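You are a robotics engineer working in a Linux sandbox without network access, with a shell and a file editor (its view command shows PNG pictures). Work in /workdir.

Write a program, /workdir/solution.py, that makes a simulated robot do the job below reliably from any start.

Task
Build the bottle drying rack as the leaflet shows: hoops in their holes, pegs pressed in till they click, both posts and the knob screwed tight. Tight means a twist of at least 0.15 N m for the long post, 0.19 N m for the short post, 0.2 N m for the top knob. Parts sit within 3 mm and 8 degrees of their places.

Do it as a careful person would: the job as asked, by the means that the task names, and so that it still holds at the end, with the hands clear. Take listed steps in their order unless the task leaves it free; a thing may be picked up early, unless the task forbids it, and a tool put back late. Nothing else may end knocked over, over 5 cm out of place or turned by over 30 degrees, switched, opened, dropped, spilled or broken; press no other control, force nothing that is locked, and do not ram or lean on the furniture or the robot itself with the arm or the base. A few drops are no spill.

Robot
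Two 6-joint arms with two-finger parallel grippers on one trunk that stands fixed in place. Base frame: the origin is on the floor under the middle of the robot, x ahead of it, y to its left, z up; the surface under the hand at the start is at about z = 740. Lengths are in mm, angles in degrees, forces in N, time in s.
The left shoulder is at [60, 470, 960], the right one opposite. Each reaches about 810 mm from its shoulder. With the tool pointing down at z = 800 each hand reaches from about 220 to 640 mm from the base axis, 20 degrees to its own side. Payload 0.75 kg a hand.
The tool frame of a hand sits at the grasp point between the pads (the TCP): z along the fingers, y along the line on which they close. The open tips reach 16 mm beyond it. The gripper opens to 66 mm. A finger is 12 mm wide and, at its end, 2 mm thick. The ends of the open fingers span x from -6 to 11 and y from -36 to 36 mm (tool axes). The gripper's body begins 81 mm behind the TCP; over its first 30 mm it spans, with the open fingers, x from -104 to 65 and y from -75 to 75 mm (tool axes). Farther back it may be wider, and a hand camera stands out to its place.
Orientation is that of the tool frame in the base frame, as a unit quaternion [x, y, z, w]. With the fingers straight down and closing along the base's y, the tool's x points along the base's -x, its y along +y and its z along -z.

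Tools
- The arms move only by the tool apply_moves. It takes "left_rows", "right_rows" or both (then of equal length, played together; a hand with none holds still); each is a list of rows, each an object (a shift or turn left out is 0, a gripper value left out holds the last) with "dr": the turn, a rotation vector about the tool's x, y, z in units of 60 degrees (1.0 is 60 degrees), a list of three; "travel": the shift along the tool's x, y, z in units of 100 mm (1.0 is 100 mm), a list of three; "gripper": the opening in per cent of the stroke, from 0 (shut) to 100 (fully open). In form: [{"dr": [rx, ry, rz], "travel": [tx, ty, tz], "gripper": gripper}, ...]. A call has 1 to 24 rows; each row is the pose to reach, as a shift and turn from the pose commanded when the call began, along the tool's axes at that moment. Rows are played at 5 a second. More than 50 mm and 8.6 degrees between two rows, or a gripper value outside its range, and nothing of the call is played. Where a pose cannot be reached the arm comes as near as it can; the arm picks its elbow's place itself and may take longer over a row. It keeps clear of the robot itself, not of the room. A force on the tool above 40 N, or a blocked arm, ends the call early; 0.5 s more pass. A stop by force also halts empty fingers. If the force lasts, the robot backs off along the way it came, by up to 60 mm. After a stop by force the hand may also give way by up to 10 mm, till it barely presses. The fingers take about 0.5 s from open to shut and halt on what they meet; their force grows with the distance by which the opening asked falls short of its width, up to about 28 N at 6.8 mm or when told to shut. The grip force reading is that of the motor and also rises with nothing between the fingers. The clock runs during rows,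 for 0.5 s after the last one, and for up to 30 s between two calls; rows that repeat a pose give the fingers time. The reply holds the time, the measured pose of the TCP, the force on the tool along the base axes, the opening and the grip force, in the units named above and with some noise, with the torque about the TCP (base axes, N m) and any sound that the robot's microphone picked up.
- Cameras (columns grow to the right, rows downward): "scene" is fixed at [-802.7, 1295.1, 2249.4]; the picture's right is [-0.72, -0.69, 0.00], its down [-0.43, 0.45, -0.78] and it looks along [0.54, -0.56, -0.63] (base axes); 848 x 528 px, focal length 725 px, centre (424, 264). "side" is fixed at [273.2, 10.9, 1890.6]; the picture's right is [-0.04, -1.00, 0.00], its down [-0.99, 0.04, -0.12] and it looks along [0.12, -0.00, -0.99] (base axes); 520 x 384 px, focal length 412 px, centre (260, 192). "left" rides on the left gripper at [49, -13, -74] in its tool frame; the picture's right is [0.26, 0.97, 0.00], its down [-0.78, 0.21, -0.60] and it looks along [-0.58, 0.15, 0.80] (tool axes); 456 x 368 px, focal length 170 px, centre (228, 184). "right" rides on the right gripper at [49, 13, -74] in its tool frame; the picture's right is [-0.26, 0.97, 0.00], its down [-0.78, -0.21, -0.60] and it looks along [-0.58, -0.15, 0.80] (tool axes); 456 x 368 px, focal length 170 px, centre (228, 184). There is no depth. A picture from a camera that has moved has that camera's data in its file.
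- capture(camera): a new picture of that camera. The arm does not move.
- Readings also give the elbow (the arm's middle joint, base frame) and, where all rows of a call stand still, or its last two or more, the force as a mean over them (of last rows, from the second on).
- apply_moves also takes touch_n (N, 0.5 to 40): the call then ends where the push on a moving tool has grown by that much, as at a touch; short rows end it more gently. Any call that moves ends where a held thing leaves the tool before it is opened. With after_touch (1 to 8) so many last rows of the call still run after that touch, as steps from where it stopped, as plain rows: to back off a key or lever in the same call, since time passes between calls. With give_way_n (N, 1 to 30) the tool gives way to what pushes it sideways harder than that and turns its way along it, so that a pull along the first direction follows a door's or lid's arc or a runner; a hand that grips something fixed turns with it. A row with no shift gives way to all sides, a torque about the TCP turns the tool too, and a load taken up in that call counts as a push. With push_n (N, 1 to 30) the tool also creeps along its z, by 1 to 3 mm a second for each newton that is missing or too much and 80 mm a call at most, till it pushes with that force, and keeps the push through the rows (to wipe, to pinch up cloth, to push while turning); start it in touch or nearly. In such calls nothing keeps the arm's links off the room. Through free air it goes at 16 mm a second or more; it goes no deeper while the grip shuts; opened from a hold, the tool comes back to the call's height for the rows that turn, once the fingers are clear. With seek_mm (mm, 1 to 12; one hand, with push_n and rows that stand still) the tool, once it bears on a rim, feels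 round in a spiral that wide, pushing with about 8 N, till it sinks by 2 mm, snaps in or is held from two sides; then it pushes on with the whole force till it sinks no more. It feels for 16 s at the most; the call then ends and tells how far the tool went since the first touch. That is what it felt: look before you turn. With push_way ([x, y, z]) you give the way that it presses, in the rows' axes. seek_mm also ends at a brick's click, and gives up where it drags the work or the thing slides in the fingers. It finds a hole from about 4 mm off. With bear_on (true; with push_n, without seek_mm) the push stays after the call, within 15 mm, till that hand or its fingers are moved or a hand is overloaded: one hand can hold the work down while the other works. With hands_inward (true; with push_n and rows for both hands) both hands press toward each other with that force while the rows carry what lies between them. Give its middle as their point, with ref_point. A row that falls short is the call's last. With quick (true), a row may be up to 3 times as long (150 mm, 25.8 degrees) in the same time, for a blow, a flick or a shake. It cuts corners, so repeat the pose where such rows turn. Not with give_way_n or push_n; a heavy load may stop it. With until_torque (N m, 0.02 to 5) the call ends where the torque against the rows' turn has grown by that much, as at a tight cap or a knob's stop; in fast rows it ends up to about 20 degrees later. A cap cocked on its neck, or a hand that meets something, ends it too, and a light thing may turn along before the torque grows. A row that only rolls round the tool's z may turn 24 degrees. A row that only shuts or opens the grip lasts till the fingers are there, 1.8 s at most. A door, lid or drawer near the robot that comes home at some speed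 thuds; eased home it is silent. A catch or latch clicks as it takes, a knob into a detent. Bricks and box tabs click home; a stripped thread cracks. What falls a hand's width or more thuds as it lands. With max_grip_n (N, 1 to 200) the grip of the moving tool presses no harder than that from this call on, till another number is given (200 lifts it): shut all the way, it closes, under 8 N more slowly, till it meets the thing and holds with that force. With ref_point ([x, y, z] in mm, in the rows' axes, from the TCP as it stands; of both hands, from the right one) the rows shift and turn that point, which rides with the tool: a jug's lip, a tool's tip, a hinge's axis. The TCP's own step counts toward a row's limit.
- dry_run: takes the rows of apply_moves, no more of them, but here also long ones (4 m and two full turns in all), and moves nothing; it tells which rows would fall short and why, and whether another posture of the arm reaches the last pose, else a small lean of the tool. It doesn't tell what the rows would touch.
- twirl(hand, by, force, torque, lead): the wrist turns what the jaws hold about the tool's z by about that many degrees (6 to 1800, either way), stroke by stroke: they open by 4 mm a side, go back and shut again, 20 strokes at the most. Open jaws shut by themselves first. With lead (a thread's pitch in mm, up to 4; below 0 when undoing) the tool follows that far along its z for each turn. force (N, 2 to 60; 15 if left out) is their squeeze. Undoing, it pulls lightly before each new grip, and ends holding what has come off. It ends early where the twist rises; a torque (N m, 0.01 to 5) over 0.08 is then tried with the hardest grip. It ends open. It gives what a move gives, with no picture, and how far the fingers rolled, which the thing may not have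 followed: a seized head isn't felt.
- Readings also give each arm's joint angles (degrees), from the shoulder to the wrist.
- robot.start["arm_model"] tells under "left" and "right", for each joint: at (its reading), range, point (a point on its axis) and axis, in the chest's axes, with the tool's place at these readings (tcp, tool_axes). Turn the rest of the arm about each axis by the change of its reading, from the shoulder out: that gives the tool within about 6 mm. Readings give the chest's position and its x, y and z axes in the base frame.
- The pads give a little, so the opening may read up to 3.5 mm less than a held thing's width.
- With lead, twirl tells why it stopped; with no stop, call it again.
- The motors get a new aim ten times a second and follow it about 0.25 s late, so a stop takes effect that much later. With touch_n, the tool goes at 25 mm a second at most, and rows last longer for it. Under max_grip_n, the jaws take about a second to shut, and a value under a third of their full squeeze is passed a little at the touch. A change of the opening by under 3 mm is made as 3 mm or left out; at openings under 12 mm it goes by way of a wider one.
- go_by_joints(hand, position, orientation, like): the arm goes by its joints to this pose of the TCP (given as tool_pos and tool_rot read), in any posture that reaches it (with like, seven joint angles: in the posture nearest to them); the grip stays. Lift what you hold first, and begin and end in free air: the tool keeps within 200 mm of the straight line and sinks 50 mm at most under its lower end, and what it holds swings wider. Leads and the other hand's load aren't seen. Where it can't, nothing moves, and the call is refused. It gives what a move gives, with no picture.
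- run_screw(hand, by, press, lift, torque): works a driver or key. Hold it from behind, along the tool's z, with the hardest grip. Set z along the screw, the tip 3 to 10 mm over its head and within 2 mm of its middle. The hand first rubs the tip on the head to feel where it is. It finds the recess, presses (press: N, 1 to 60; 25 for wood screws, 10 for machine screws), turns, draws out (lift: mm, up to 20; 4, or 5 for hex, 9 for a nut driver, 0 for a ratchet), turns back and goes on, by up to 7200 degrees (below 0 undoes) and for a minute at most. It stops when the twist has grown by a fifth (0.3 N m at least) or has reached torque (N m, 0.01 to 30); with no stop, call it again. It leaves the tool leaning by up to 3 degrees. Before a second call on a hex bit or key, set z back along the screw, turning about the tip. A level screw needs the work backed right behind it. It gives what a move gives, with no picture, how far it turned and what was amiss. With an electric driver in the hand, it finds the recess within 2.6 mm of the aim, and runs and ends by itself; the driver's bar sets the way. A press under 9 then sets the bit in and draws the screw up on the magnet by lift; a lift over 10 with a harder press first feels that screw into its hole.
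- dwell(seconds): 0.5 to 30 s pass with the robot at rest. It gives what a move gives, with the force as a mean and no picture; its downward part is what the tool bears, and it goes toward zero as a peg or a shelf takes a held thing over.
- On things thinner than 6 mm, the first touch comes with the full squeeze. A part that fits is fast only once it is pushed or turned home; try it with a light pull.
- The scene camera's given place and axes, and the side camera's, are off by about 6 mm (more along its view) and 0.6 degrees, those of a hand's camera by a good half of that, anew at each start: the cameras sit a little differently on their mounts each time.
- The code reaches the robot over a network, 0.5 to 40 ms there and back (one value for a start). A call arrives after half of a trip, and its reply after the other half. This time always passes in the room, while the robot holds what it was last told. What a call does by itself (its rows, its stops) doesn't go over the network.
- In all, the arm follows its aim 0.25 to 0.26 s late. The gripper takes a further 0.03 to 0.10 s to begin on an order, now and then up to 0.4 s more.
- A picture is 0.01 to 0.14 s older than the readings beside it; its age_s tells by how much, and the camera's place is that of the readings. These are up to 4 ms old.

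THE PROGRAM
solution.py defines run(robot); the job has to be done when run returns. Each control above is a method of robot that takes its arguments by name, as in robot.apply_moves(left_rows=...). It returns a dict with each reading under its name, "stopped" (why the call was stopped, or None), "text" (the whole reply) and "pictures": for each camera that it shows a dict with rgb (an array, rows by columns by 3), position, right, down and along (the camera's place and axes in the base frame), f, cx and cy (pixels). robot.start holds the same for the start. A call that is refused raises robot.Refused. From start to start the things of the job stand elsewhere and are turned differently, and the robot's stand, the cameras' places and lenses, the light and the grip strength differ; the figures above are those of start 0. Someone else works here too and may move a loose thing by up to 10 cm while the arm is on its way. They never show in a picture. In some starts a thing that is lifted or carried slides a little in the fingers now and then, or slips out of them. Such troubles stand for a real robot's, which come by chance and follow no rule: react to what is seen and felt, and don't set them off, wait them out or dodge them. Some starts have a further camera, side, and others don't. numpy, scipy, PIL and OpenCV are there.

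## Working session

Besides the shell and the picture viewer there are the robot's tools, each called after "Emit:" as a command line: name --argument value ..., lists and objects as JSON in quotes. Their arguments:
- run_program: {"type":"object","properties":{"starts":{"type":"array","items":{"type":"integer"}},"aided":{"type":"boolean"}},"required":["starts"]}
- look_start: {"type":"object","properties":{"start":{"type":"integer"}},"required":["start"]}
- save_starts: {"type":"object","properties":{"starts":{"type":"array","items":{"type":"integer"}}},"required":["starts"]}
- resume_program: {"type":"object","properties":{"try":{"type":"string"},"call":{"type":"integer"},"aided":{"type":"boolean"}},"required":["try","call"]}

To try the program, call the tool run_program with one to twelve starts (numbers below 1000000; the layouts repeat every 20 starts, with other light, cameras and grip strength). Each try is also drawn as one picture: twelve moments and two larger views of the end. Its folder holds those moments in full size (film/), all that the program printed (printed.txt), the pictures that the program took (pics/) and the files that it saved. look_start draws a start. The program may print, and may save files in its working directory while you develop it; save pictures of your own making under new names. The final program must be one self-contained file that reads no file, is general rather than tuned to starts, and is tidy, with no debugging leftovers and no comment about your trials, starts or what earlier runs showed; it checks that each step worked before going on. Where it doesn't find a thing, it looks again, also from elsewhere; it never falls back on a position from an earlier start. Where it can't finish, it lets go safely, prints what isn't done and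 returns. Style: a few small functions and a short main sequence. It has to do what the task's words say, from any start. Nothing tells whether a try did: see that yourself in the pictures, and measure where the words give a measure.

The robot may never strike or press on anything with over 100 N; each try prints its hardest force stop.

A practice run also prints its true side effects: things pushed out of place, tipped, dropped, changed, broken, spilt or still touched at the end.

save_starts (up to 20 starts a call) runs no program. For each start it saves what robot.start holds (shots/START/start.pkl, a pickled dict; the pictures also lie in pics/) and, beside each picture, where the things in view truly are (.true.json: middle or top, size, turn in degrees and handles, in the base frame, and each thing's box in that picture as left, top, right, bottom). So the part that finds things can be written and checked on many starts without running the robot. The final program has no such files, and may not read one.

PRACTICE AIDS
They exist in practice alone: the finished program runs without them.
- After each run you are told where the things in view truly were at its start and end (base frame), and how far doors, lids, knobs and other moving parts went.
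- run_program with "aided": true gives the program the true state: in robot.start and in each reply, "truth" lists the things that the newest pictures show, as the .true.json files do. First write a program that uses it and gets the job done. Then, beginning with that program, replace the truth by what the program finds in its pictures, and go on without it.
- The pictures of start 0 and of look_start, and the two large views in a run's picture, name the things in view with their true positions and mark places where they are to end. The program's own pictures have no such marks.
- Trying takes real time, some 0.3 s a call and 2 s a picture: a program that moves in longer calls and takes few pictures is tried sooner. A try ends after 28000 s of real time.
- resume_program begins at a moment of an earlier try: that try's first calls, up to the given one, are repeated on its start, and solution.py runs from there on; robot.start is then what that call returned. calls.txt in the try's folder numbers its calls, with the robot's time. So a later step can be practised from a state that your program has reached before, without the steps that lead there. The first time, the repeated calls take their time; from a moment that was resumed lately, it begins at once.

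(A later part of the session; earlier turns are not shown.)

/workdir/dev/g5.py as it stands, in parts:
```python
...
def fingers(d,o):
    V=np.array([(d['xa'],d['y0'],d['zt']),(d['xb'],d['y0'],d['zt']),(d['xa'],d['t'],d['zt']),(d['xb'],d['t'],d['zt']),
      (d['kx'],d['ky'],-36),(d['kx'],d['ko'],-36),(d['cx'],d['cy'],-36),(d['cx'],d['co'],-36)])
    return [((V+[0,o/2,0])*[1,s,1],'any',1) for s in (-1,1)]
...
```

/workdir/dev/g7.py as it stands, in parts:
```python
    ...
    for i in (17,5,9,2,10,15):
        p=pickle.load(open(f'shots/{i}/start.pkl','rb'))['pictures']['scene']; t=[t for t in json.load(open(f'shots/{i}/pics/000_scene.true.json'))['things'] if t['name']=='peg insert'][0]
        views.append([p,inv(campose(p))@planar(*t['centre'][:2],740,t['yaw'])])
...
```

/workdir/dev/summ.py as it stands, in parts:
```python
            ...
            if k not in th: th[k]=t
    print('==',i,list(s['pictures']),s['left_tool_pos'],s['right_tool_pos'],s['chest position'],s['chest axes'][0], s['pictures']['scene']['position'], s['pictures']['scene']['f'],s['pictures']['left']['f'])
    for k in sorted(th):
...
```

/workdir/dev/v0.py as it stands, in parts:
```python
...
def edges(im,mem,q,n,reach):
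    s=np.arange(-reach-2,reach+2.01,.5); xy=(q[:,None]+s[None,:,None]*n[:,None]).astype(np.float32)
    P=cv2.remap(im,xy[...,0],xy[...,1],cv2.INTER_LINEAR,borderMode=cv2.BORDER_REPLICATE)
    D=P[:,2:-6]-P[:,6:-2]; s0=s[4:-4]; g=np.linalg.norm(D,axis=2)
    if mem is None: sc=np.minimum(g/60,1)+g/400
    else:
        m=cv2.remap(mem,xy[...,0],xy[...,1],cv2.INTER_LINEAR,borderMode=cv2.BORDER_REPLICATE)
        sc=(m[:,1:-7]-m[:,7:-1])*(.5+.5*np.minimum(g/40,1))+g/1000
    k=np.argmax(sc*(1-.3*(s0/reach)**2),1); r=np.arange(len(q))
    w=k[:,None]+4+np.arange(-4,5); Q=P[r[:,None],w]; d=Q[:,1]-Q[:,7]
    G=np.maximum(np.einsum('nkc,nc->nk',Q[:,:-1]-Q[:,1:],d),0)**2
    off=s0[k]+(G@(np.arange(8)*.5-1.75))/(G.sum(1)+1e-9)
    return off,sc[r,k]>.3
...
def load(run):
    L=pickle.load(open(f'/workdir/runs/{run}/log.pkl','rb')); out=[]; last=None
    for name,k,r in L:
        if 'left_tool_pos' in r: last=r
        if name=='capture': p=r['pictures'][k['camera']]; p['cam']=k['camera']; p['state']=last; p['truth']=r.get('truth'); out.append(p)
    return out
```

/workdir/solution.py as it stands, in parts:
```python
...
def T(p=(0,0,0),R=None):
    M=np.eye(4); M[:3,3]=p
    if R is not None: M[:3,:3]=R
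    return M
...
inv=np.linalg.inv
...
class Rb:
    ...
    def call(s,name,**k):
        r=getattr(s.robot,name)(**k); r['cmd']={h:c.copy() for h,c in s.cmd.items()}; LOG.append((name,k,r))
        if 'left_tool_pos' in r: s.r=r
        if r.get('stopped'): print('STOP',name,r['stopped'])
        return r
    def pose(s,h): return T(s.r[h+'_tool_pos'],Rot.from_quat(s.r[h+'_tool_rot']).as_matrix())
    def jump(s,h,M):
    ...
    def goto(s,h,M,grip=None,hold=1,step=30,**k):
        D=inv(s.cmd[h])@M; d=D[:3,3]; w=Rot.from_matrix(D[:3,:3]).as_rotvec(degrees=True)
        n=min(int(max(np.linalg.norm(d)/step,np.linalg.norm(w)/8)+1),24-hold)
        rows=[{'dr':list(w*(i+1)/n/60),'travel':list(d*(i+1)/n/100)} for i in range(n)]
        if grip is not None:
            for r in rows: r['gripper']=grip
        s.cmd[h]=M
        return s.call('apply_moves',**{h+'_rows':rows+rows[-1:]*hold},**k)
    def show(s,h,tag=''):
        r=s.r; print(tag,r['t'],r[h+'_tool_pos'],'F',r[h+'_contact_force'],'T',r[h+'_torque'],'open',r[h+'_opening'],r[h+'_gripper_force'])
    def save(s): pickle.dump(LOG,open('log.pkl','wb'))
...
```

```bash
cd /workdir; mkdir -p src; cat > src/10_geometry.py <<'E'
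"""Builds the bottle drying rack: hoops, pegs, then the tower of posts, crowns and knob.

Each arm first calibrates itself on the rack base. Things are found by their colours and
measured by fitting the outlines of simple models to the hand cameras' pictures.
Lengths are in mm, angles in degrees, poses are 4 x 4 matrices.
"""
import itertools

import cv2
import numpy as np
from numpy.linalg import inv, norm
from scipy.optimize import least_squares
from scipy.spatial import cKDTree
from scipy.spatial.transform import Rotation

TABLE = 740.0
UP = np.array([0.0, 0.0, 1.0])


class Trouble(Exception):
    """A step did not work out."""


# ------------------------------------------------------------------ geometry

def shift(x=0.0, y=0.0, z=0.0):
    pose = np.eye(4)
    pose[:3, 3] = x, y, z
    return pose


def turn(x=0.0, y=0.0, z=0.0):
    pose = np.eye(4)
    pose[:3, :3] = cv2.Rodrigues(np.radians([x, y, z]))[0]
    return pose


def to_pose(six):
    return shift(*six[:3]) @ turn(*six[3:])


def to_six(pose):
    return np.r_[pose[:3, 3], Rotation.from_matrix(pose[:3, :3]).as_rotvec(degrees=True)]


def carry(pose, points):
    return np.asarray(points, float) @ pose[:3, :3].T + pose[:3, 3]


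def bearing(vector):
    return np.degrees(np.arctan2(vector[1], vector[0]))


def lean(pose):
    """The angle between a pose's z axis and the vertical."""
    return np.degrees(np.arccos(np.clip(pose[2, 2], -1, 1)))


def wrap(angle, period=360):
    return (angle + period / 2) % period - period / 2


def between(start, goal, share):
    """The pose a share of the way along the straight line from start to goal."""
    return start @ to_pose(share * to_six(inv(start) @ goal))


def downward(heading, tilt=0.0, roll=0.0):
    """Fingers down, tipped by tilt toward the heading, then rolled about themselves."""
    return turn(z=heading) @ turn(y=180 - tilt) @ turn(z=roll)


def ramp(value, zero, one):
    return np.clip((value - zero) / (one - zero), 0, 1)


E
cat > src/20_shapes.py <<'E'
# ------------------------------------------------------------------ shapes
# A shape is a list of convex pieces, each (corner points, colour).

FLOOR, RIM, SOCKET_TOP = 18.0, 22.4, 30.0
BASE_HALF = (180.0, 90.0)
HOOP_SLOTS = [(x, -47.0) for x in (60.0, 100.0, 140.0)]
PEG_SLOTS = {colour: [(x, y) for x in (-15.0, -80.0, -145.0)]
             for colour, y in (("orange", -45.0), ("green", 50.0))}
STUD = (105.0, 40.0)
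PIN = 12.0
HOOP_BAR = 69.0
PEG_LENGTH = {"orange": 87.0, "green": 142.0}
POST_BODY = {"long post": 95.0, "short post": 55.0}
STUD_LENGTH = 24.0
HUB = 12.0
CROWN_ARM = {"yellow": (38.0, 53.0), "blue": (26.0, 39.0)}


def rod(start, end, radius, end_radius=None, sides=24):
    start, end = np.array(start, float), np.array(end, float)
    axis = (end - start) / norm(end - start)
    first = np.cross(axis, [1, 0, 0] if abs(axis[0]) < 0.9 else [0, 1, 0])
    first /= norm(first)
    angles = np.linspace(0, 2 * np.pi, sides, endpoint=False)
    ring = np.outer(np.cos(angles), first) + np.outer(np.sin(angles), np.cross(axis, first))
    return np.r_[start + radius * ring, end + (end_radius or radius) * ring]


def lathe(profile, at=(0.0, 0.0)):
    """The corner points of an upright round piece with these (height, radius) pairs."""
    return np.concatenate([rod((*at, z), (*at, z + 1), radius)[:24] for z, radius in profile])


def block(x, y, z):
    return np.array(list(itertools.product(x, y, z)), float)


def tube(points, radius, colour):
    return [(rod(a, b, radius, sides=12), colour) for a, b in zip(points, points[1:])]


def base_shape():
    tray = np.r_[block((-180, 180), (-90, 90), (6, FLOOR)), block((-179, 179), (-89, 89), [RIM])]
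    sockets = [((x, y + side), "teal") for x, y in HOOP_SLOTS for side in (-25, 25)]
    sockets += [(at, colour) for colour, slots in PEG_SLOTS.items() for at in slots]
    return [(tray, "white")] + [(lathe([(FLOOR, 8.8), (SOCKET_TOP, 8.8)], at), colour)
                                for at, colour in sockets]


def tray_shape(half_x, half_y):
    corners = itertools.product((12 - half_x, half_x - 12), (12 - half_y, half_y - 12))
    return [(np.concatenate([lathe([(2, 12), (9, 12)], at) for at in corners]), "slate")]


def hoop_shape():
    pieces = [(block((-5.6, 5.6), (-12, 12), (HOOP_BAR - 6, HOOP_BAR + 4.5)), "teal")]
    for side in (-1, 1):
        bend = [(0, side * (15 + 10 * np.cos(a)), HOOP_BAR - 10 + 10 * np.sin(a))
                for a in np.radians([0, 30, 60, 90])]
        pieces += tube([(0, side * 25, 0), (0, side * 25, PIN + 1), *bend,
                        (0, side * 10, HOOP_BAR)], 3.55, "teal")
    return pieces


def peg_shape(colour):
    dome = [(PEG_LENGTH[colour] - 6 + 6 * np.sin(a), 6.1 * np.cos(a)) for a in (0, .5, 1, 1.4)]
    return [(lathe([(PIN, 8.9), (PIN + 4, 8.9), (PIN + 8, 6.1)]), colour),
            (lathe([(PIN + 4, 6.1)] + dome), colour)]


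def post_shape(name):
    top = POST_BODY[name]
    return [(lathe([(0, 13), (top, 13)]), "grey"),
            (lathe([(top, 3.8), (top + STUD_LENGTH, 3.8)]), "steel")]


def crown_shape(colour):
    knee, tip = CROWN_ARM[colour]
    pieces = [(lathe([(0, 16), (HUB, 16)]), colour)]
    for angle in (45, 135, 225, 315):
        arm = carry(turn(z=angle), [(12, 0, 5.5), (knee, 0, 6.5), (tip, 0, 30)])
        pieces += tube(arm, 3.4, colour)
    return pieces


def knob_shape():
    return [(lathe([(0, 15.7), (26, 15.7), (32, 10.5)]), "teal")]


def finger_pieces(opening):
    """The wedges of the two fingers, then their roots, in the tool frame."""
    wedge = np.r_[block((8.1, -1.8), (0.1, 1.9), [15.9]), block([18.6], (6.6, 24.5), [-36]),
                  block([-20.1], (5.1, 16), [-36])]
    knuckle = np.r_[wedge[4:], block((27, -29), (7, 30), (-44, -60))]
    root = block((20, -29), (8, 30), (-58, -76))
    return [(piece + [0, opening / 2, 0]) * [1, side, 1]
            for piece in (wedge, knuckle, root) for side in (-1, 1)]


class Thing:
    """Something on the table. Its pose is None until it is found."""

    def __init__(self, name, shape, pose=None):
        self.name, self.shape, self.pose = name, shape, pose

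    def __repr__(self):
        return self.name


E
cat > src/30_vision.py <<'E'
# ------------------------------------------------------------------ vision

HUES = {"teal": (150, 198, .2, .45), "green": (70, 140, .2, .5), "orange": (8, 38, .3, .6),
        "yellow": (38, 62, .35, .65), "blue": (205, 240, .42, .62), "wood": (14, 52, .15, .3)}
FLAT = ("white", "slate")
PLAIN = ("grey", "steel")
CAMERA_PLAY = (.5, .5, .5, .15, .15, .15)
ON_TABLE = (15, 15, .3, .1, .1, 8)


class Picture:
    """A hand camera's picture, with the camera's pose and a mask of the hand's own fingers."""

    def __init__(self, data, pose, hand):
        self.rgb = np.asarray(data["rgb"], np.float32)
        self.f, self.centre = data["f"], np.array([data["cx"], data["cy"]]) - 0.5
        self.pose, self.tints = pose, {}
        self.hsv = cv2.cvtColor(self.rgb / 255, cv2.COLOR_RGB2HSV)
        self.blind = np.zeros(self.rgb.shape[:2], np.uint8)
        for piece in hand:
            pixels = self.pixels(piece[piece[:, 2] > 5])
            cv2.fillConvexPoly(self.blind, cv2.convexHull(pixels.astype(np.int32)), 1)
        self.blind[-40:] = 1
        self.blind = cv2.dilate(self.blind, np.ones((3, 3))) > 0

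    def pixels(self, points):
        """The pixels of points given in the camera's axes."""
        return points[..., :2] / np.maximum(points[..., 2:], 1) * self.f + self.centre

    def project(self, points):
        return self.pixels(carry(inv(self.pose), points))

    def tint(self, colour):
        """How well each pixel goes with a colour, from 0 to 1."""
        if colour not in self.tints:
            self.tints[colour] = self.match(colour).astype(np.float32)
        return self.tints[colour]

    def match(self, colour):
        hue, strength, light = np.moveaxis(self.hsv, 2, 0)
        if colour in HUES:
            low, high, pale, rich = HUES[colour]
            return (ramp(hue, low - 6, low + 6) * ramp(hue, high + 6, high - 6)
                    * ramp(strength, pale, rich) * ramp(light, .06, .14))
        if colour == "white":
            return ramp(strength, .4, .2) * ramp(light, .25, .4)
        if colour == "black":
            return ramp(light, .45, .2)
        return ramp(self.rgb[..., 2] - self.rgb[..., 0], -25, 0) * ramp(strength, .6, .4)


def sample(image, places):
    places = places.astype(np.float32)
    return cv2.remap(image, places[..., 0], places[..., 1], cv2.INTER_LINEAR,
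                     borderMode=cv2.BORDER_REPLICATE)


def paint(picture, scene):
    """Draws the scene's pieces from far to near. Returns the drawing and the pieces' hulls."""
    view = inv(picture.pose)
    pieces = [(carry(view @ thing.pose, points), colour, thing)
              for thing in scene for points, colour in thing.shape]
    pieces.sort(key=lambda piece: (piece[1] not in FLAT, -norm(piece[0].mean(0))))
    drawing, hulls = np.full(picture.blind.shape, -1, np.int32), []
    for points, colour, thing in pieces:
        points = points[points[:, 2] > 8]
        if len(points) > 2:
            pixels = picture.pixels(points)
            order = cv2.convexHull(pixels.astype(np.float32), returnPoints=False)[:, 0]
            cv2.fillConvexPoly(drawing, np.round(pixels[order] * 16).astype(np.int32),
                               len(hulls), shift=4)
            hulls.append((points[order], pixels[order], colour, thing))
    drawing[picture.blind] = len(hulls)
    return drawing, hulls


def trace(points, pixels, size):
    """Evenly spaced points on a hull's outline that lie in the picture, with their normals."""
    sides = np.roll(pixels, -1, 0) - pixels
    lengths = norm(sides, axis=1) + 1e-9
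    ends = np.cumsum(lengths)
    along = np.arange(1, ends[-1], 2.5 if ends[-1] < 500 else 5)
    side = np.searchsorted(ends, along)
    share = (1 - (ends[side] - along) / lengths[side])[:, None]
    places = pixels[side] + share * sides[side]
    start, end = points[side], np.roll(points, -1, 0)[side]
    share = share * start[:, 2:] / (share * start[:, 2:] + (1 - share) * end[:, 2:])
    normals = sides[side, ::-1] * [1, -1] / lengths[side, None]
    inside = ((places > 4) & (places < np.array(size[::-1]) - 5)).all(1)
    return (start + share * (end - start))[inside], places[inside], normals[inside]


def outline(picture, scene, wanted):
    """Where the wanted things' edges should show: {(thing, colour): (points, pixels, normals)}."""
    drawing, hulls = paint(picture, scene)
    colours = np.array([hull[2] for hull in hulls] + ["hand", "room"])
    found = {}
    for index, (points, pixels, colour, thing) in enumerate(hulls):
        if thing in wanted:
            points, places, normals = trace(points, pixels, drawing.shape)
            inner, outer, beyond = (drawing[tuple(np.round(places + d * normals).astype(int).T[::-1])]
                                    for d in (-1, 1.5, 3))
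            shows = ((inner == index) & (outer < index) & (beyond < len(hulls))
                     & (colours[outer] != colour) & (colours[beyond] != colour))
            if shows.any():
                found.setdefault((thing, colour), []).append(
                    np.c_[carry(picture.pose, points), places, normals][shows])
    return {key: np.split(np.concatenate(rows), [3, 5], axis=1) for key, rows in found.items()}


def find_edges(picture, colour, places, normals, reach):
    """How far along each normal the colour ends, and whether it clearly does."""
    steps = np.arange(-reach - 2, reach + 2.1, 0.5)
    lines = places[:, None] + steps[None, :, None] * normals[:, None]
    profile = sample(picture.rgb, lines)
    contrast = norm(profile[:, 2:-6] - profile[:, 6:-2], axis=2)
    if colour in PLAIN:
        score = np.minimum(contrast / 40, 1) + contrast / 600
    else:
        tint = sample(picture.tint(colour), lines)
        score = (tint[:, 1:-7] - tint[:, 7:-1]) * (.5 + .5 * ramp(contrast, 0, 40)) + contrast / 1000
    rows = np.arange(len(places))
    best = np.argmax(score * (1 - 0.3 * (steps[4:-4] / reach) ** 2), axis=1)
    near = profile[rows[:, None], best[:, None] + np.arange(9)]
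    slopes = np.einsum("nkc,nc->nk", near[:, :-1] - near[:, 1:], near[:, 1] - near[:, 7])
    slopes = np.maximum(slopes, 0) ** 2
    fine = slopes @ (np.arange(8) / 2 - 1.75) / (slopes.sum(1) + 1e-9)
    return steps[4:-4][best] + fine, score[rows, best] > 0.3


def edge_slopes(picture, points, normals, frame):
    """How the points move along their normals, in pixels, per mm and degree of the frame."""
    seen = carry(inv(picture.pose), points)
    depth = seen[:, 2:]
    slope = np.c_[normals, -(normals * seen[:, :2]).sum(1, keepdims=True) / depth] * picture.f / depth
    slope = slope @ picture.pose[:3, :3].T @ frame[:3, :3]
    return np.c_[slope, np.radians(np.cross(carry(inv(frame), points), slope))]


def fit(pictures, scene, loose, fixed=(), reaches=(8, 5, 3, 2, 2), play=CAMERA_PLAY):
    """Moves the loose things and the cameras till the outlines lie on the pictures' edges.

    loose maps a thing to (frame, doubt): how far it may shift and turn in that frame.
    Returns for each loose or fixed thing the share of its outline that matches, and its length.
    """
    movers = {**loose, **{picture: (picture.pose, play) for picture in pictures}}
    column = {mover: slice(6 * i, 6 * i + 6) for i, mover in enumerate(movers)}
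    starts = {mover: inv(frame) @ mover.pose for mover, (frame, _) in movers.items()}
    prior = np.concatenate([doubt for _, doubt in movers.values()]) ** -2.0
    moves = np.zeros(len(prior))
    for reach in reaches:
        rows, misses, tally = [np.zeros((0, len(moves)))], [[]], {t: [] for t in (*loose, *fixed)}
        for picture in pictures:
            for (thing, colour), (points, places, normals) in outline(picture, scene, tally).items():
                miss, clear = find_edges(picture, colour, places, normals, reach)
                tally[thing] += list(clear & (abs(miss) < 1))
                slopes = np.zeros((len(miss), len(moves)))
                for mover, sign in ((picture, -1), (thing, 1)):
                    if mover in movers:
                        slopes[:, column[mover]] = sign * edge_slopes(picture, points, normals, movers[mover][0])
                rows.append(slopes[clear])
                misses.append(miss[clear])
        moves += robust_step(np.concatenate(rows), np.concatenate(misses), prior, moves, reach)
        for mover, (frame, _) in movers.items():
            mover.pose = frame @ to_pose(moves[column[mover]]) @ starts[mover]
    return {thing: (np.mean(hits) if hits else 0.0, len(hits)) for thing, hits in tally.items()}


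def robust_step(slopes, misses, prior, moves, reach):
    step = np.zeros(len(moves))
    for scale in np.array([.6, .4, .25, .2]) * reach:
        weights = 1 / (1 + ((misses - slopes @ step) / scale) ** 2) ** 2 / max(.7, reach / 4) ** 2
        step = np.linalg.solve(slopes.T @ (slopes * weights[:, None]) + np.diag(prior),
                               slopes.T @ (weights * misses) - prior * moves)
    return step


def about(thing, doubt):
    """A thing's doubt, taken about its origin along the room's axes."""
    return {thing: (shift(*thing.pose[:3, 3]), doubt)}


E
cat > src/40_arm.py <<'E'
# ------------------------------------------------------------------ arms

UPPER_ARM, FOREARM, HAND = 305.9, 300.0, 199.7
JOINT_RANGE = np.array([(-170, 170), (-88, 78), (24, 160), (-150, 150), (12, 122), (-170, 170)])
JOINT_FRICTION = np.array([0.36, 0.72, 0.45, 0.06, 0.16, 0.32])
MOUNTS = {"left": (48.5, -13, -73.5, -31.15, -24.0, 72.42),
          "right": (48.5, 13, -73.5, -25.68, -33.35, 100.82)}
STROKE = 66.0


class Arm:
    """One arm. Poses given to it and read from it are true ones, once it is calibrated."""

    def __init__(self, robot, name):
        self.robot, self.name = robot, name
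        self.side = 1 if name == "left" else -1
        self.shoulder = np.add(robot.start["chest position"], robot.start["arm_model"][name]["point"][1])
        self.offsets = np.zeros(6)
        self.mount = to_pose(MOUNTS[name])
        self.lead = np.zeros(6)
        self.read(robot.start)

    def forward(self, joints):
        waist, shoulder, elbow, twist, pitch, roll = joints
        return (shift(*self.shoulder) @ turn(z=waist) @ turn(y=shoulder) @ shift(z=UPPER_ARM)
                @ turn(y=elbow) @ shift(z=FOREARM) @ turn(z=twist) @ turn(y=pitch)
                @ shift(z=HAND) @ turn(z=roll))

    def inverse(self, pose):
        wrist = pose[:3, 3] - HAND * pose[:3, 2] - self.shoulder
        bend = (wrist @ wrist - UPPER_ARM ** 2 - FOREARM ** 2) / (2 * UPPER_ARM * FOREARM)
        elbow = np.arccos(np.clip(bend, -1, 1))
        shoulder = (np.arctan2(norm(wrist[:2]), wrist[2])
                    - np.arctan2(FOREARM * np.sin(elbow), UPPER_ARM + FOREARM * np.cos(elbow)))
        arm = [bearing(wrist), np.degrees(shoulder), np.degrees(elbow)]
        hand = (turn(z=arm[0]) @ turn(y=arm[1] + arm[2]))[:3, :3].T @ pose[:3, :3]
        return np.r_[arm, bearing(hand[:, 2]), lean(hand), bearing(hand[2] * [-1, 1, 0])]

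    def reaches(self, pose, margin=0.0):
        joints = self.inverse(pose) - self.offsets
        return bool(((joints > JOINT_RANGE[:, 0] + margin) & (joints < JOINT_RANGE[:, 1] - margin)).all())

    def heading(self, point):
        return bearing(np.subtract(point[:2], self.shoulder[:2]))

    def read(self, reply):
        pose = shift(*reply[self.name + "_tool_pos"])
        pose[:3, :3] = Rotation.from_quat(reply[self.name + "_tool_rot"]).as_matrix()
        self.joints = self.inverse(pose)
        self.opening = reply[self.name + "_opening"]
        self.force = np.array(reply[self.name + "_contact_force"])
        self.reply = reply

    @property
    def pose(self):
        return self.forward(self.joints + self.offsets)

    def call(self, control, **arguments):
        try:
            self.read(getattr(self.robot, control)(**arguments))
        except self.robot.Refused as reason:
            raise Trouble(f"the {self.name} arm refused {control}: {reason}")
        return self.reply

    @staticmethod
    def sag(joints):
        """How far the command has to lead each joint to bear the arm's weight."""
        upper, fore = np.sin(np.radians([joints[1], joints[1] + joints[2]]))
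        return np.array([0, -0.85 * upper - 0.58 * fore, -0.65 * fore, 0, 0, 0])

    def play(self, poses, gripper=None, **options):
        """Goes through the poses in one call, leading each joint by its sag and friction."""
        start, joints, lead = self.joints, self.joints, self.lead
        origin, rows = inv(self.forward(start + self.sag(start) + lead)), []
        for pose in poses:
            target = self.inverse(pose) - self.offsets
            moving = abs(target - joints) > 0.04
            lead = np.where(moving, np.sign(target - joints) * JOINT_FRICTION, lead)
            joints = np.where(moving, target, joints)
            step = to_six(origin @ self.forward(joints + self.sag(joints) + lead))
            rows.append({"travel": list(step[:3] / 100), "dr": list(step[3:] / 60)})
        if gripper is not None:
            rows[0]["gripper"] = 100 * gripper / STROKE
        reply = self.call("apply_moves", **{self.name + "_rows": rows}, **options)
        self.lead = np.clip(lead + joints - self.joints, -JOINT_FRICTION, JOINT_FRICTION)
        return reply

    def steps(self, start, goal, pace):
        change = to_six(inv(start) @ goal)
        count = int(max(norm(change[:3]) / pace, norm(change[3:]) / 6.5)) + 1
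        return [between(start, goal, (i + 1) / count) for i in range(count)]

    def follow(self, poses, gripper=None, **options):
        """Goes through any number of poses; returns why it was stopped, if it was."""
        for first in range(0, len(poses), 24):
            stopped = self.play(poses[first:first + 24], gripper, **options)["stopped"]
            if stopped:
                return stopped
        return None

    def glide(self, *goals, pace=30.0, gripper=None):
        """Goes along straight lines through free air and eases to a halt."""
        poses = [self.pose]
        for goal in goals:
            poses += self.steps(poses[-1], goal, pace)
        poses[-1:] = [between(poses[-2], poses[-1], share) for share in (.65, .93, 1)]
        stopped = self.follow(poses[1:], gripper)
        if stopped:
            raise Trouble(f"the {self.name} arm was stopped on its way: {stopped}")

    def settle(self, goal, point=(0, 0, 0), within=0.5):
        """Corrects till a point of the tool frame lies where the goal puts it."""
        for _ in range(5):
            if norm(carry(self.pose, point) - carry(goal, point)) < within:
                break
            self.play([goal, goal])

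    def grip(self, opening, **options):
        row = {"gripper": 100 * opening / STROKE}
        return self.call("apply_moves", **{self.name + "_rows": [row, row]}, **options)

    def look(self):
        data = self.robot.capture(camera=self.name)["pictures"][self.name]
        return self.picture(data, self.joints, self.opening)

    def picture(self, data, joints, opening):
        hand = [carry(inv(self.mount), piece) for piece in finger_pieces(opening)]
        picture = Picture(data, self.forward(joints + self.offsets) @ self.mount, hand)
        picture.taken = data, joints, opening
        return picture


E
cat > dev/build.py <<'E'
"""build.py [test.py]: joins src/ into solution.py; with a test file, adds the dev hooks and that file."""
import sys,glob
code=''.join(open(f).read() for f in sorted(glob.glob('/workdir/src/*.py')))
open('/workdir/dev/lib.py','w').write(code)
if len(sys.argv)>1:
    code+='\n'+open('/workdir/dev/hooks.py').read()+'\n'+open(sys.argv[1]).read()
open('/workdir/solution.py','w').write(code)
E
cat > dev/hooks.py <<'E'
import pickle, time, traceback, sys
np.set_printoptions(precision=1,suppress=True,linewidth=200)
_LOGF=[None]
def log(*a):
    if _LOGF[0] is None: _LOGF[0]=open('log.txt','w')
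    print(*a,file=_LOGF[0],flush=True)
class Rec:
    """records calls"""
    def __init__(s,robot): s._r=robot; s.start=robot.start; s.Refused=robot.Refused; s.calls=[('start',{},robot.start)]; s.truth=robot.start.get('truth')
    def __getattr__(s,n):
        def f(**k):
            r=getattr(s._r,n)(**k); s.calls.append((n,k,r))
            if r.get('truth'): s.truth=r['truth']
            return r
        return f
    def save(s): pickle.dump(s.calls,open('log.pkl','wb'))
E
cat > dev/t_survey.py <<'E'
def view_pose(arm,target,dist,roll):
    for tilt in range(0,50,5):
        p=shift(*target)@downward(arm.heading(target),tilt,roll)@shift(-25,0,-dist)
        if arm.reaches(p,8): return p
def run(robot):
    robot=Rec(robot); A={n:Arm(robot,n) for n in ('left','right')}; rng=np.random.default_rng(0)
    for n in ('right','left'):
        a=A[n]; s=a.side
        L=[((430,-30),310,0),((430,-80),240,60),((450,0),230,-50),((560,-100),300,0),((330,-120),280,-20),((480,-260),310,-60),((400,-330),240,10),((480,-450),310,-90),((430,-590),300,-100),((600,-400),300,0),((340,-480),280,0)] if s<0 else \
          [((430,30),310,0),((430,80),240,-60),((450,0),230,50),((560,100),300,0),((430,220),310,60),((400,330),280,0),((450,400),310,90)]
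        for (x,y),d,r in L:
            p=view_pose(a,(x,y,TABLE),d,r); a.glide(p); a.look()
        if s>0:
          for i in range(5):
            g=view_pose(a,(rng.uniform(350,480),rng.uniform(100,400),TABLE),rng.uniform(200,240),rng.uniform(-40,40))
            a.glide(g); e=[]
            for k in range(5):
                e.append(round(norm(a.pose[:3,3]-g[:3,3]),1)); a.play([g,g])
            g2=shift(z=-20)@g; a.glide(g2,pace=5); log(e,'down',a.pose[:3,3]-g2[:3,3])
        a.glide(shift(330,s*430,1030)@downward(0))
    robot.save()
E
python3 dev/build.py dev/t_survey.py; python3 - <<'E'
import sys; sys.path.insert(0,'/workdir/dev')
from lib import *
import pickle
class R: start=pickle.load(open('/workdir/shots/0/start.pkl','rb'))
for n in ('left','right'):
    a=Arm(R,n); print(a.joints.round(1),R.start[n+'_joint angles'],to_six(a.pose).round(1),R.start[n+'_tool_pos'])
E
```

```text
[-15.9   9.4  76.6   0.   95.2 -15.9] [15.8, -1.8, 0.0, 87.8, 0.1, 95.2, 15.8] [ 3.9180e+02  3.7550e+02  1.0832e+03  0.0000e+00 -1.7890e+02 -5.0000e-01] [391.8, 375.5, 1083.2]
[55.7 44.8 45.9 -0.1 90.7 55.3] [55.6, 33.5, 0.0, 57.3, 0.0, 90.6, 55.3] [ 3.480e+02 -4.880e+01  9.733e+02  5.000e-01 -1.792e+02  2.000e+00] [348.0, -48.8, 973.3]
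```

```bash
cd /workdir && ls && cat src/10_geometry.py src/20_shapes.py
```

```text
dev
pics
runs
shots
solution.py
src
start0
view
"""Builds the bottle drying rack: hoops, pegs, then the tower of posts, crowns and knob.

Each arm first calibrates itself on the rack base. Things are found by their colours and
measured by fitting the outlines of simple models to the hand cameras' pictures.
Lengths are in mm, angles in degrees, poses are 4 x 4 matrices.
"""
import itertools

import cv2
import numpy as np
from numpy.linalg import inv, norm
from scipy.optimize import least_squares
from scipy.spatial import cKDTree
from scipy.spatial.transform import Rotation

TABLE = 740.0
UP = np.array([0.0, 0.0, 1.0])


class Trouble(Exception):
    """A step did not work out."""


# ------------------------------------------------------------------ geometry

def shift(x=0.0, y=0.0, z=0.0):
    pose = np.eye(4)
    pose[:3, 3] = x, y, z
    return pose


def turn(x=0.0, y=0.0, z=0.0):
    pose = np.eye(4)
    pose[:3, :3] = cv2.Rodrigues(np.radians([x, y, z]))[0]
    return pose


def to_pose(six):
    return shift(*six[:3]) @ turn(*six[3:])


def to_six(pose):
    return np.r_[pose[:3, 3], Rotation.from_matrix(pose[:3, :3]).as_rotvec(degrees=True)]


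def carry(pose, points):
    return np.asarray(points, float) @ pose[:3, :3].T + pose[:3, 3]


def bearing(vector):
    return np.degrees(np.arctan2(vector[1], vector[0]))


def lean(pose):
    """The angle between a pose's z axis and the vertical."""
    return np.degrees(np.arccos(np.clip(pose[2, 2], -1, 1)))


def wrap(angle, period=360):
    return (angle + period / 2) % period - period / 2


def between(start, goal, share):
    """The pose a share of the way along the straight line from start to goal."""
    return start @ to_pose(share * to_six(inv(start) @ goal))


def downward(heading, tilt=0.0, roll=0.0):
    """Fingers down, tipped by tilt toward the heading, then rolled about themselves."""
    return turn(z=heading) @ turn(y=180 - tilt) @ turn(z=roll)


def ramp(value, zero, one):
    return np.clip((value - zero) / (one - zero), 0, 1)


# ------------------------------------------------------------------ shapes
# A shape is a list of convex pieces, each (corner points, colour).

FLOOR, RIM, SOCKET_TOP = 18.0, 22.4, 30.0
BASE_HALF = (180.0, 90.0)
HOOP_SLOTS = [(x, -47.0) for x in (60.0, 100.0, 140.0)]
PEG_SLOTS = {colour: [(x, y) for x in (-15.0, -80.0, -145.0)]
             for colour, y in (("orange", -45.0), ("green", 50.0))}
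STUD = (105.0, 40.0)
PIN = 12.0
HOOP_BAR = 69.0
PEG_LENGTH = {"orange": 87.0, "green": 142.0}
POST_BODY = {"long post": 95.0, "short post": 55.0}
STUD_LENGTH = 24.0
HUB = 12.0
CROWN_ARM = {"yellow": (38.0, 53.0), "blue": (26.0, 39.0)}


def rod(start, end, radius, end_radius=None, sides=24):
    start, end = np.array(start, float), np.array(end, float)
    axis = (end - start) / norm(end - start)
    first = np.cross(axis, [1, 0, 0] if abs(axis[0]) < 0.9 else [0, 1, 0])
    first /= norm(first)
    angles = np.linspace(0, 2 * np.pi, sides, endpoint=False)
    ring = np.outer(np.cos(angles), first) + np.outer(np.sin(angles), np.cross(axis, first))
    return np.r_[start + radius * ring, end + (end_radius or radius) * ring]


def lathe(profile, at=(0.0, 0.0)):
    """The corner points of an upright round piece with these (height, radius) pairs."""
    return np.concatenate([rod((*at, z), (*at, z + 1), radius)[:24] for z, radius in profile])


def block(x, y, z):
    return np.array(list(itertools.product(x, y, z)), float)


def tube(points, radius, colour):
    return [(rod(a, b, radius, sides=12), colour) for a, b in zip(points, points[1:])]


def base_shape():
    tray = np.r_[block((-180, 180), (-90, 90), (6, FLOOR)), block((-179, 179), (-89, 89), [RIM])]
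    sockets = [((x, y + side), "teal") for x, y in HOOP_SLOTS for side in (-25, 25)]
    sockets += [(at, colour) for colour, slots in PEG_SLOTS.items() for at in slots]
    return [(tray, "white")] + [(lathe([(FLOOR, 8.8), (SOCKET_TOP, 8.8)], at), colour)
                                for at, colour in sockets]


def tray_shape(half_x, half_y):
    corners = itertools.product((12 - half_x, half_x - 12), (12 - half_y, half_y - 12))
    return [(np.concatenate([lathe([(2, 12), (9, 12)], at) for at in corners]), "slate")]


def hoop_shape():
    pieces = [(block((-5.6, 5.6), (-12, 12), (HOOP_BAR - 6, HOOP_BAR + 4.5)), "teal")]
    for side in (-1, 1):
        bend = [(0, side * (15 + 10 * np.cos(a)), HOOP_BAR - 10 + 10 * np.sin(a))
                for a in np.radians([0, 30, 60, 90])]
        pieces += tube([(0, side * 25, 0), (0, side * 25, PIN + 1), *bend,
                        (0, side * 10, HOOP_BAR)], 3.55, "teal")
    return pieces


def peg_shape(colour):
    dome = [(PEG_LENGTH[colour] - 6 + 6 * np.sin(a), 6.1 * np.cos(a)) for a in (0, .5, 1, 1.4)]
    return [(lathe([(PIN, 8.9), (PIN + 4, 8.9), (PIN + 8, 6.1)]), colour),
            (lathe([(PIN + 4, 6.1)] + dome), colour)]


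def post_shape(name):
    top = POST_BODY[name]
    return [(lathe([(0, 13), (top, 13)]), "grey"),
            (lathe([(top, 3.8), (top + STUD_LENGTH, 3.8)]), "steel")]


def crown_shape(colour):
    knee, tip = CROWN_ARM[colour]
    pieces = [(lathe([(0, 16), (HUB, 16)]), colour)]
    for angle in (45, 135, 225, 315):
        arm = carry(turn(z=angle), [(12, 0, 5.5), (knee, 0, 6.5), (tip, 0, 30)])
        pieces += tube(arm, 3.4, colour)
    return pieces


def knob_shape():
    return [(lathe([(0, 15.7), (26, 15.7), (32, 10.5)]), "teal")]


def finger_pieces(opening):
    """The wedges of the two fingers, then their roots, in the tool frame."""
    wedge = np.r_[block((8.1, -1.8), (0.1, 1.9), [15.9]), block([18.6], (6.6, 24.5), [-36]),
                  block([-20.1], (5.1, 16), [-36])]
    knuckle = np.r_[wedge[4:], block((27, -29), (7, 30), (-44, -60))]
    root = block((20, -29), (8, 30), (-58, -76))
    return [(piece + [0, opening / 2, 0]) * [1, side, 1]
            for piece in (wedge, knuckle, root) for side in (-1, 1)]


class Thing:
    """Something on the table. Its pose is None until it is found."""

    def __init__(self, name, shape, pose=None):
        self.name, self.shape, self.pose = name, shape, pose

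    def __repr__(self):
        return self.name
```

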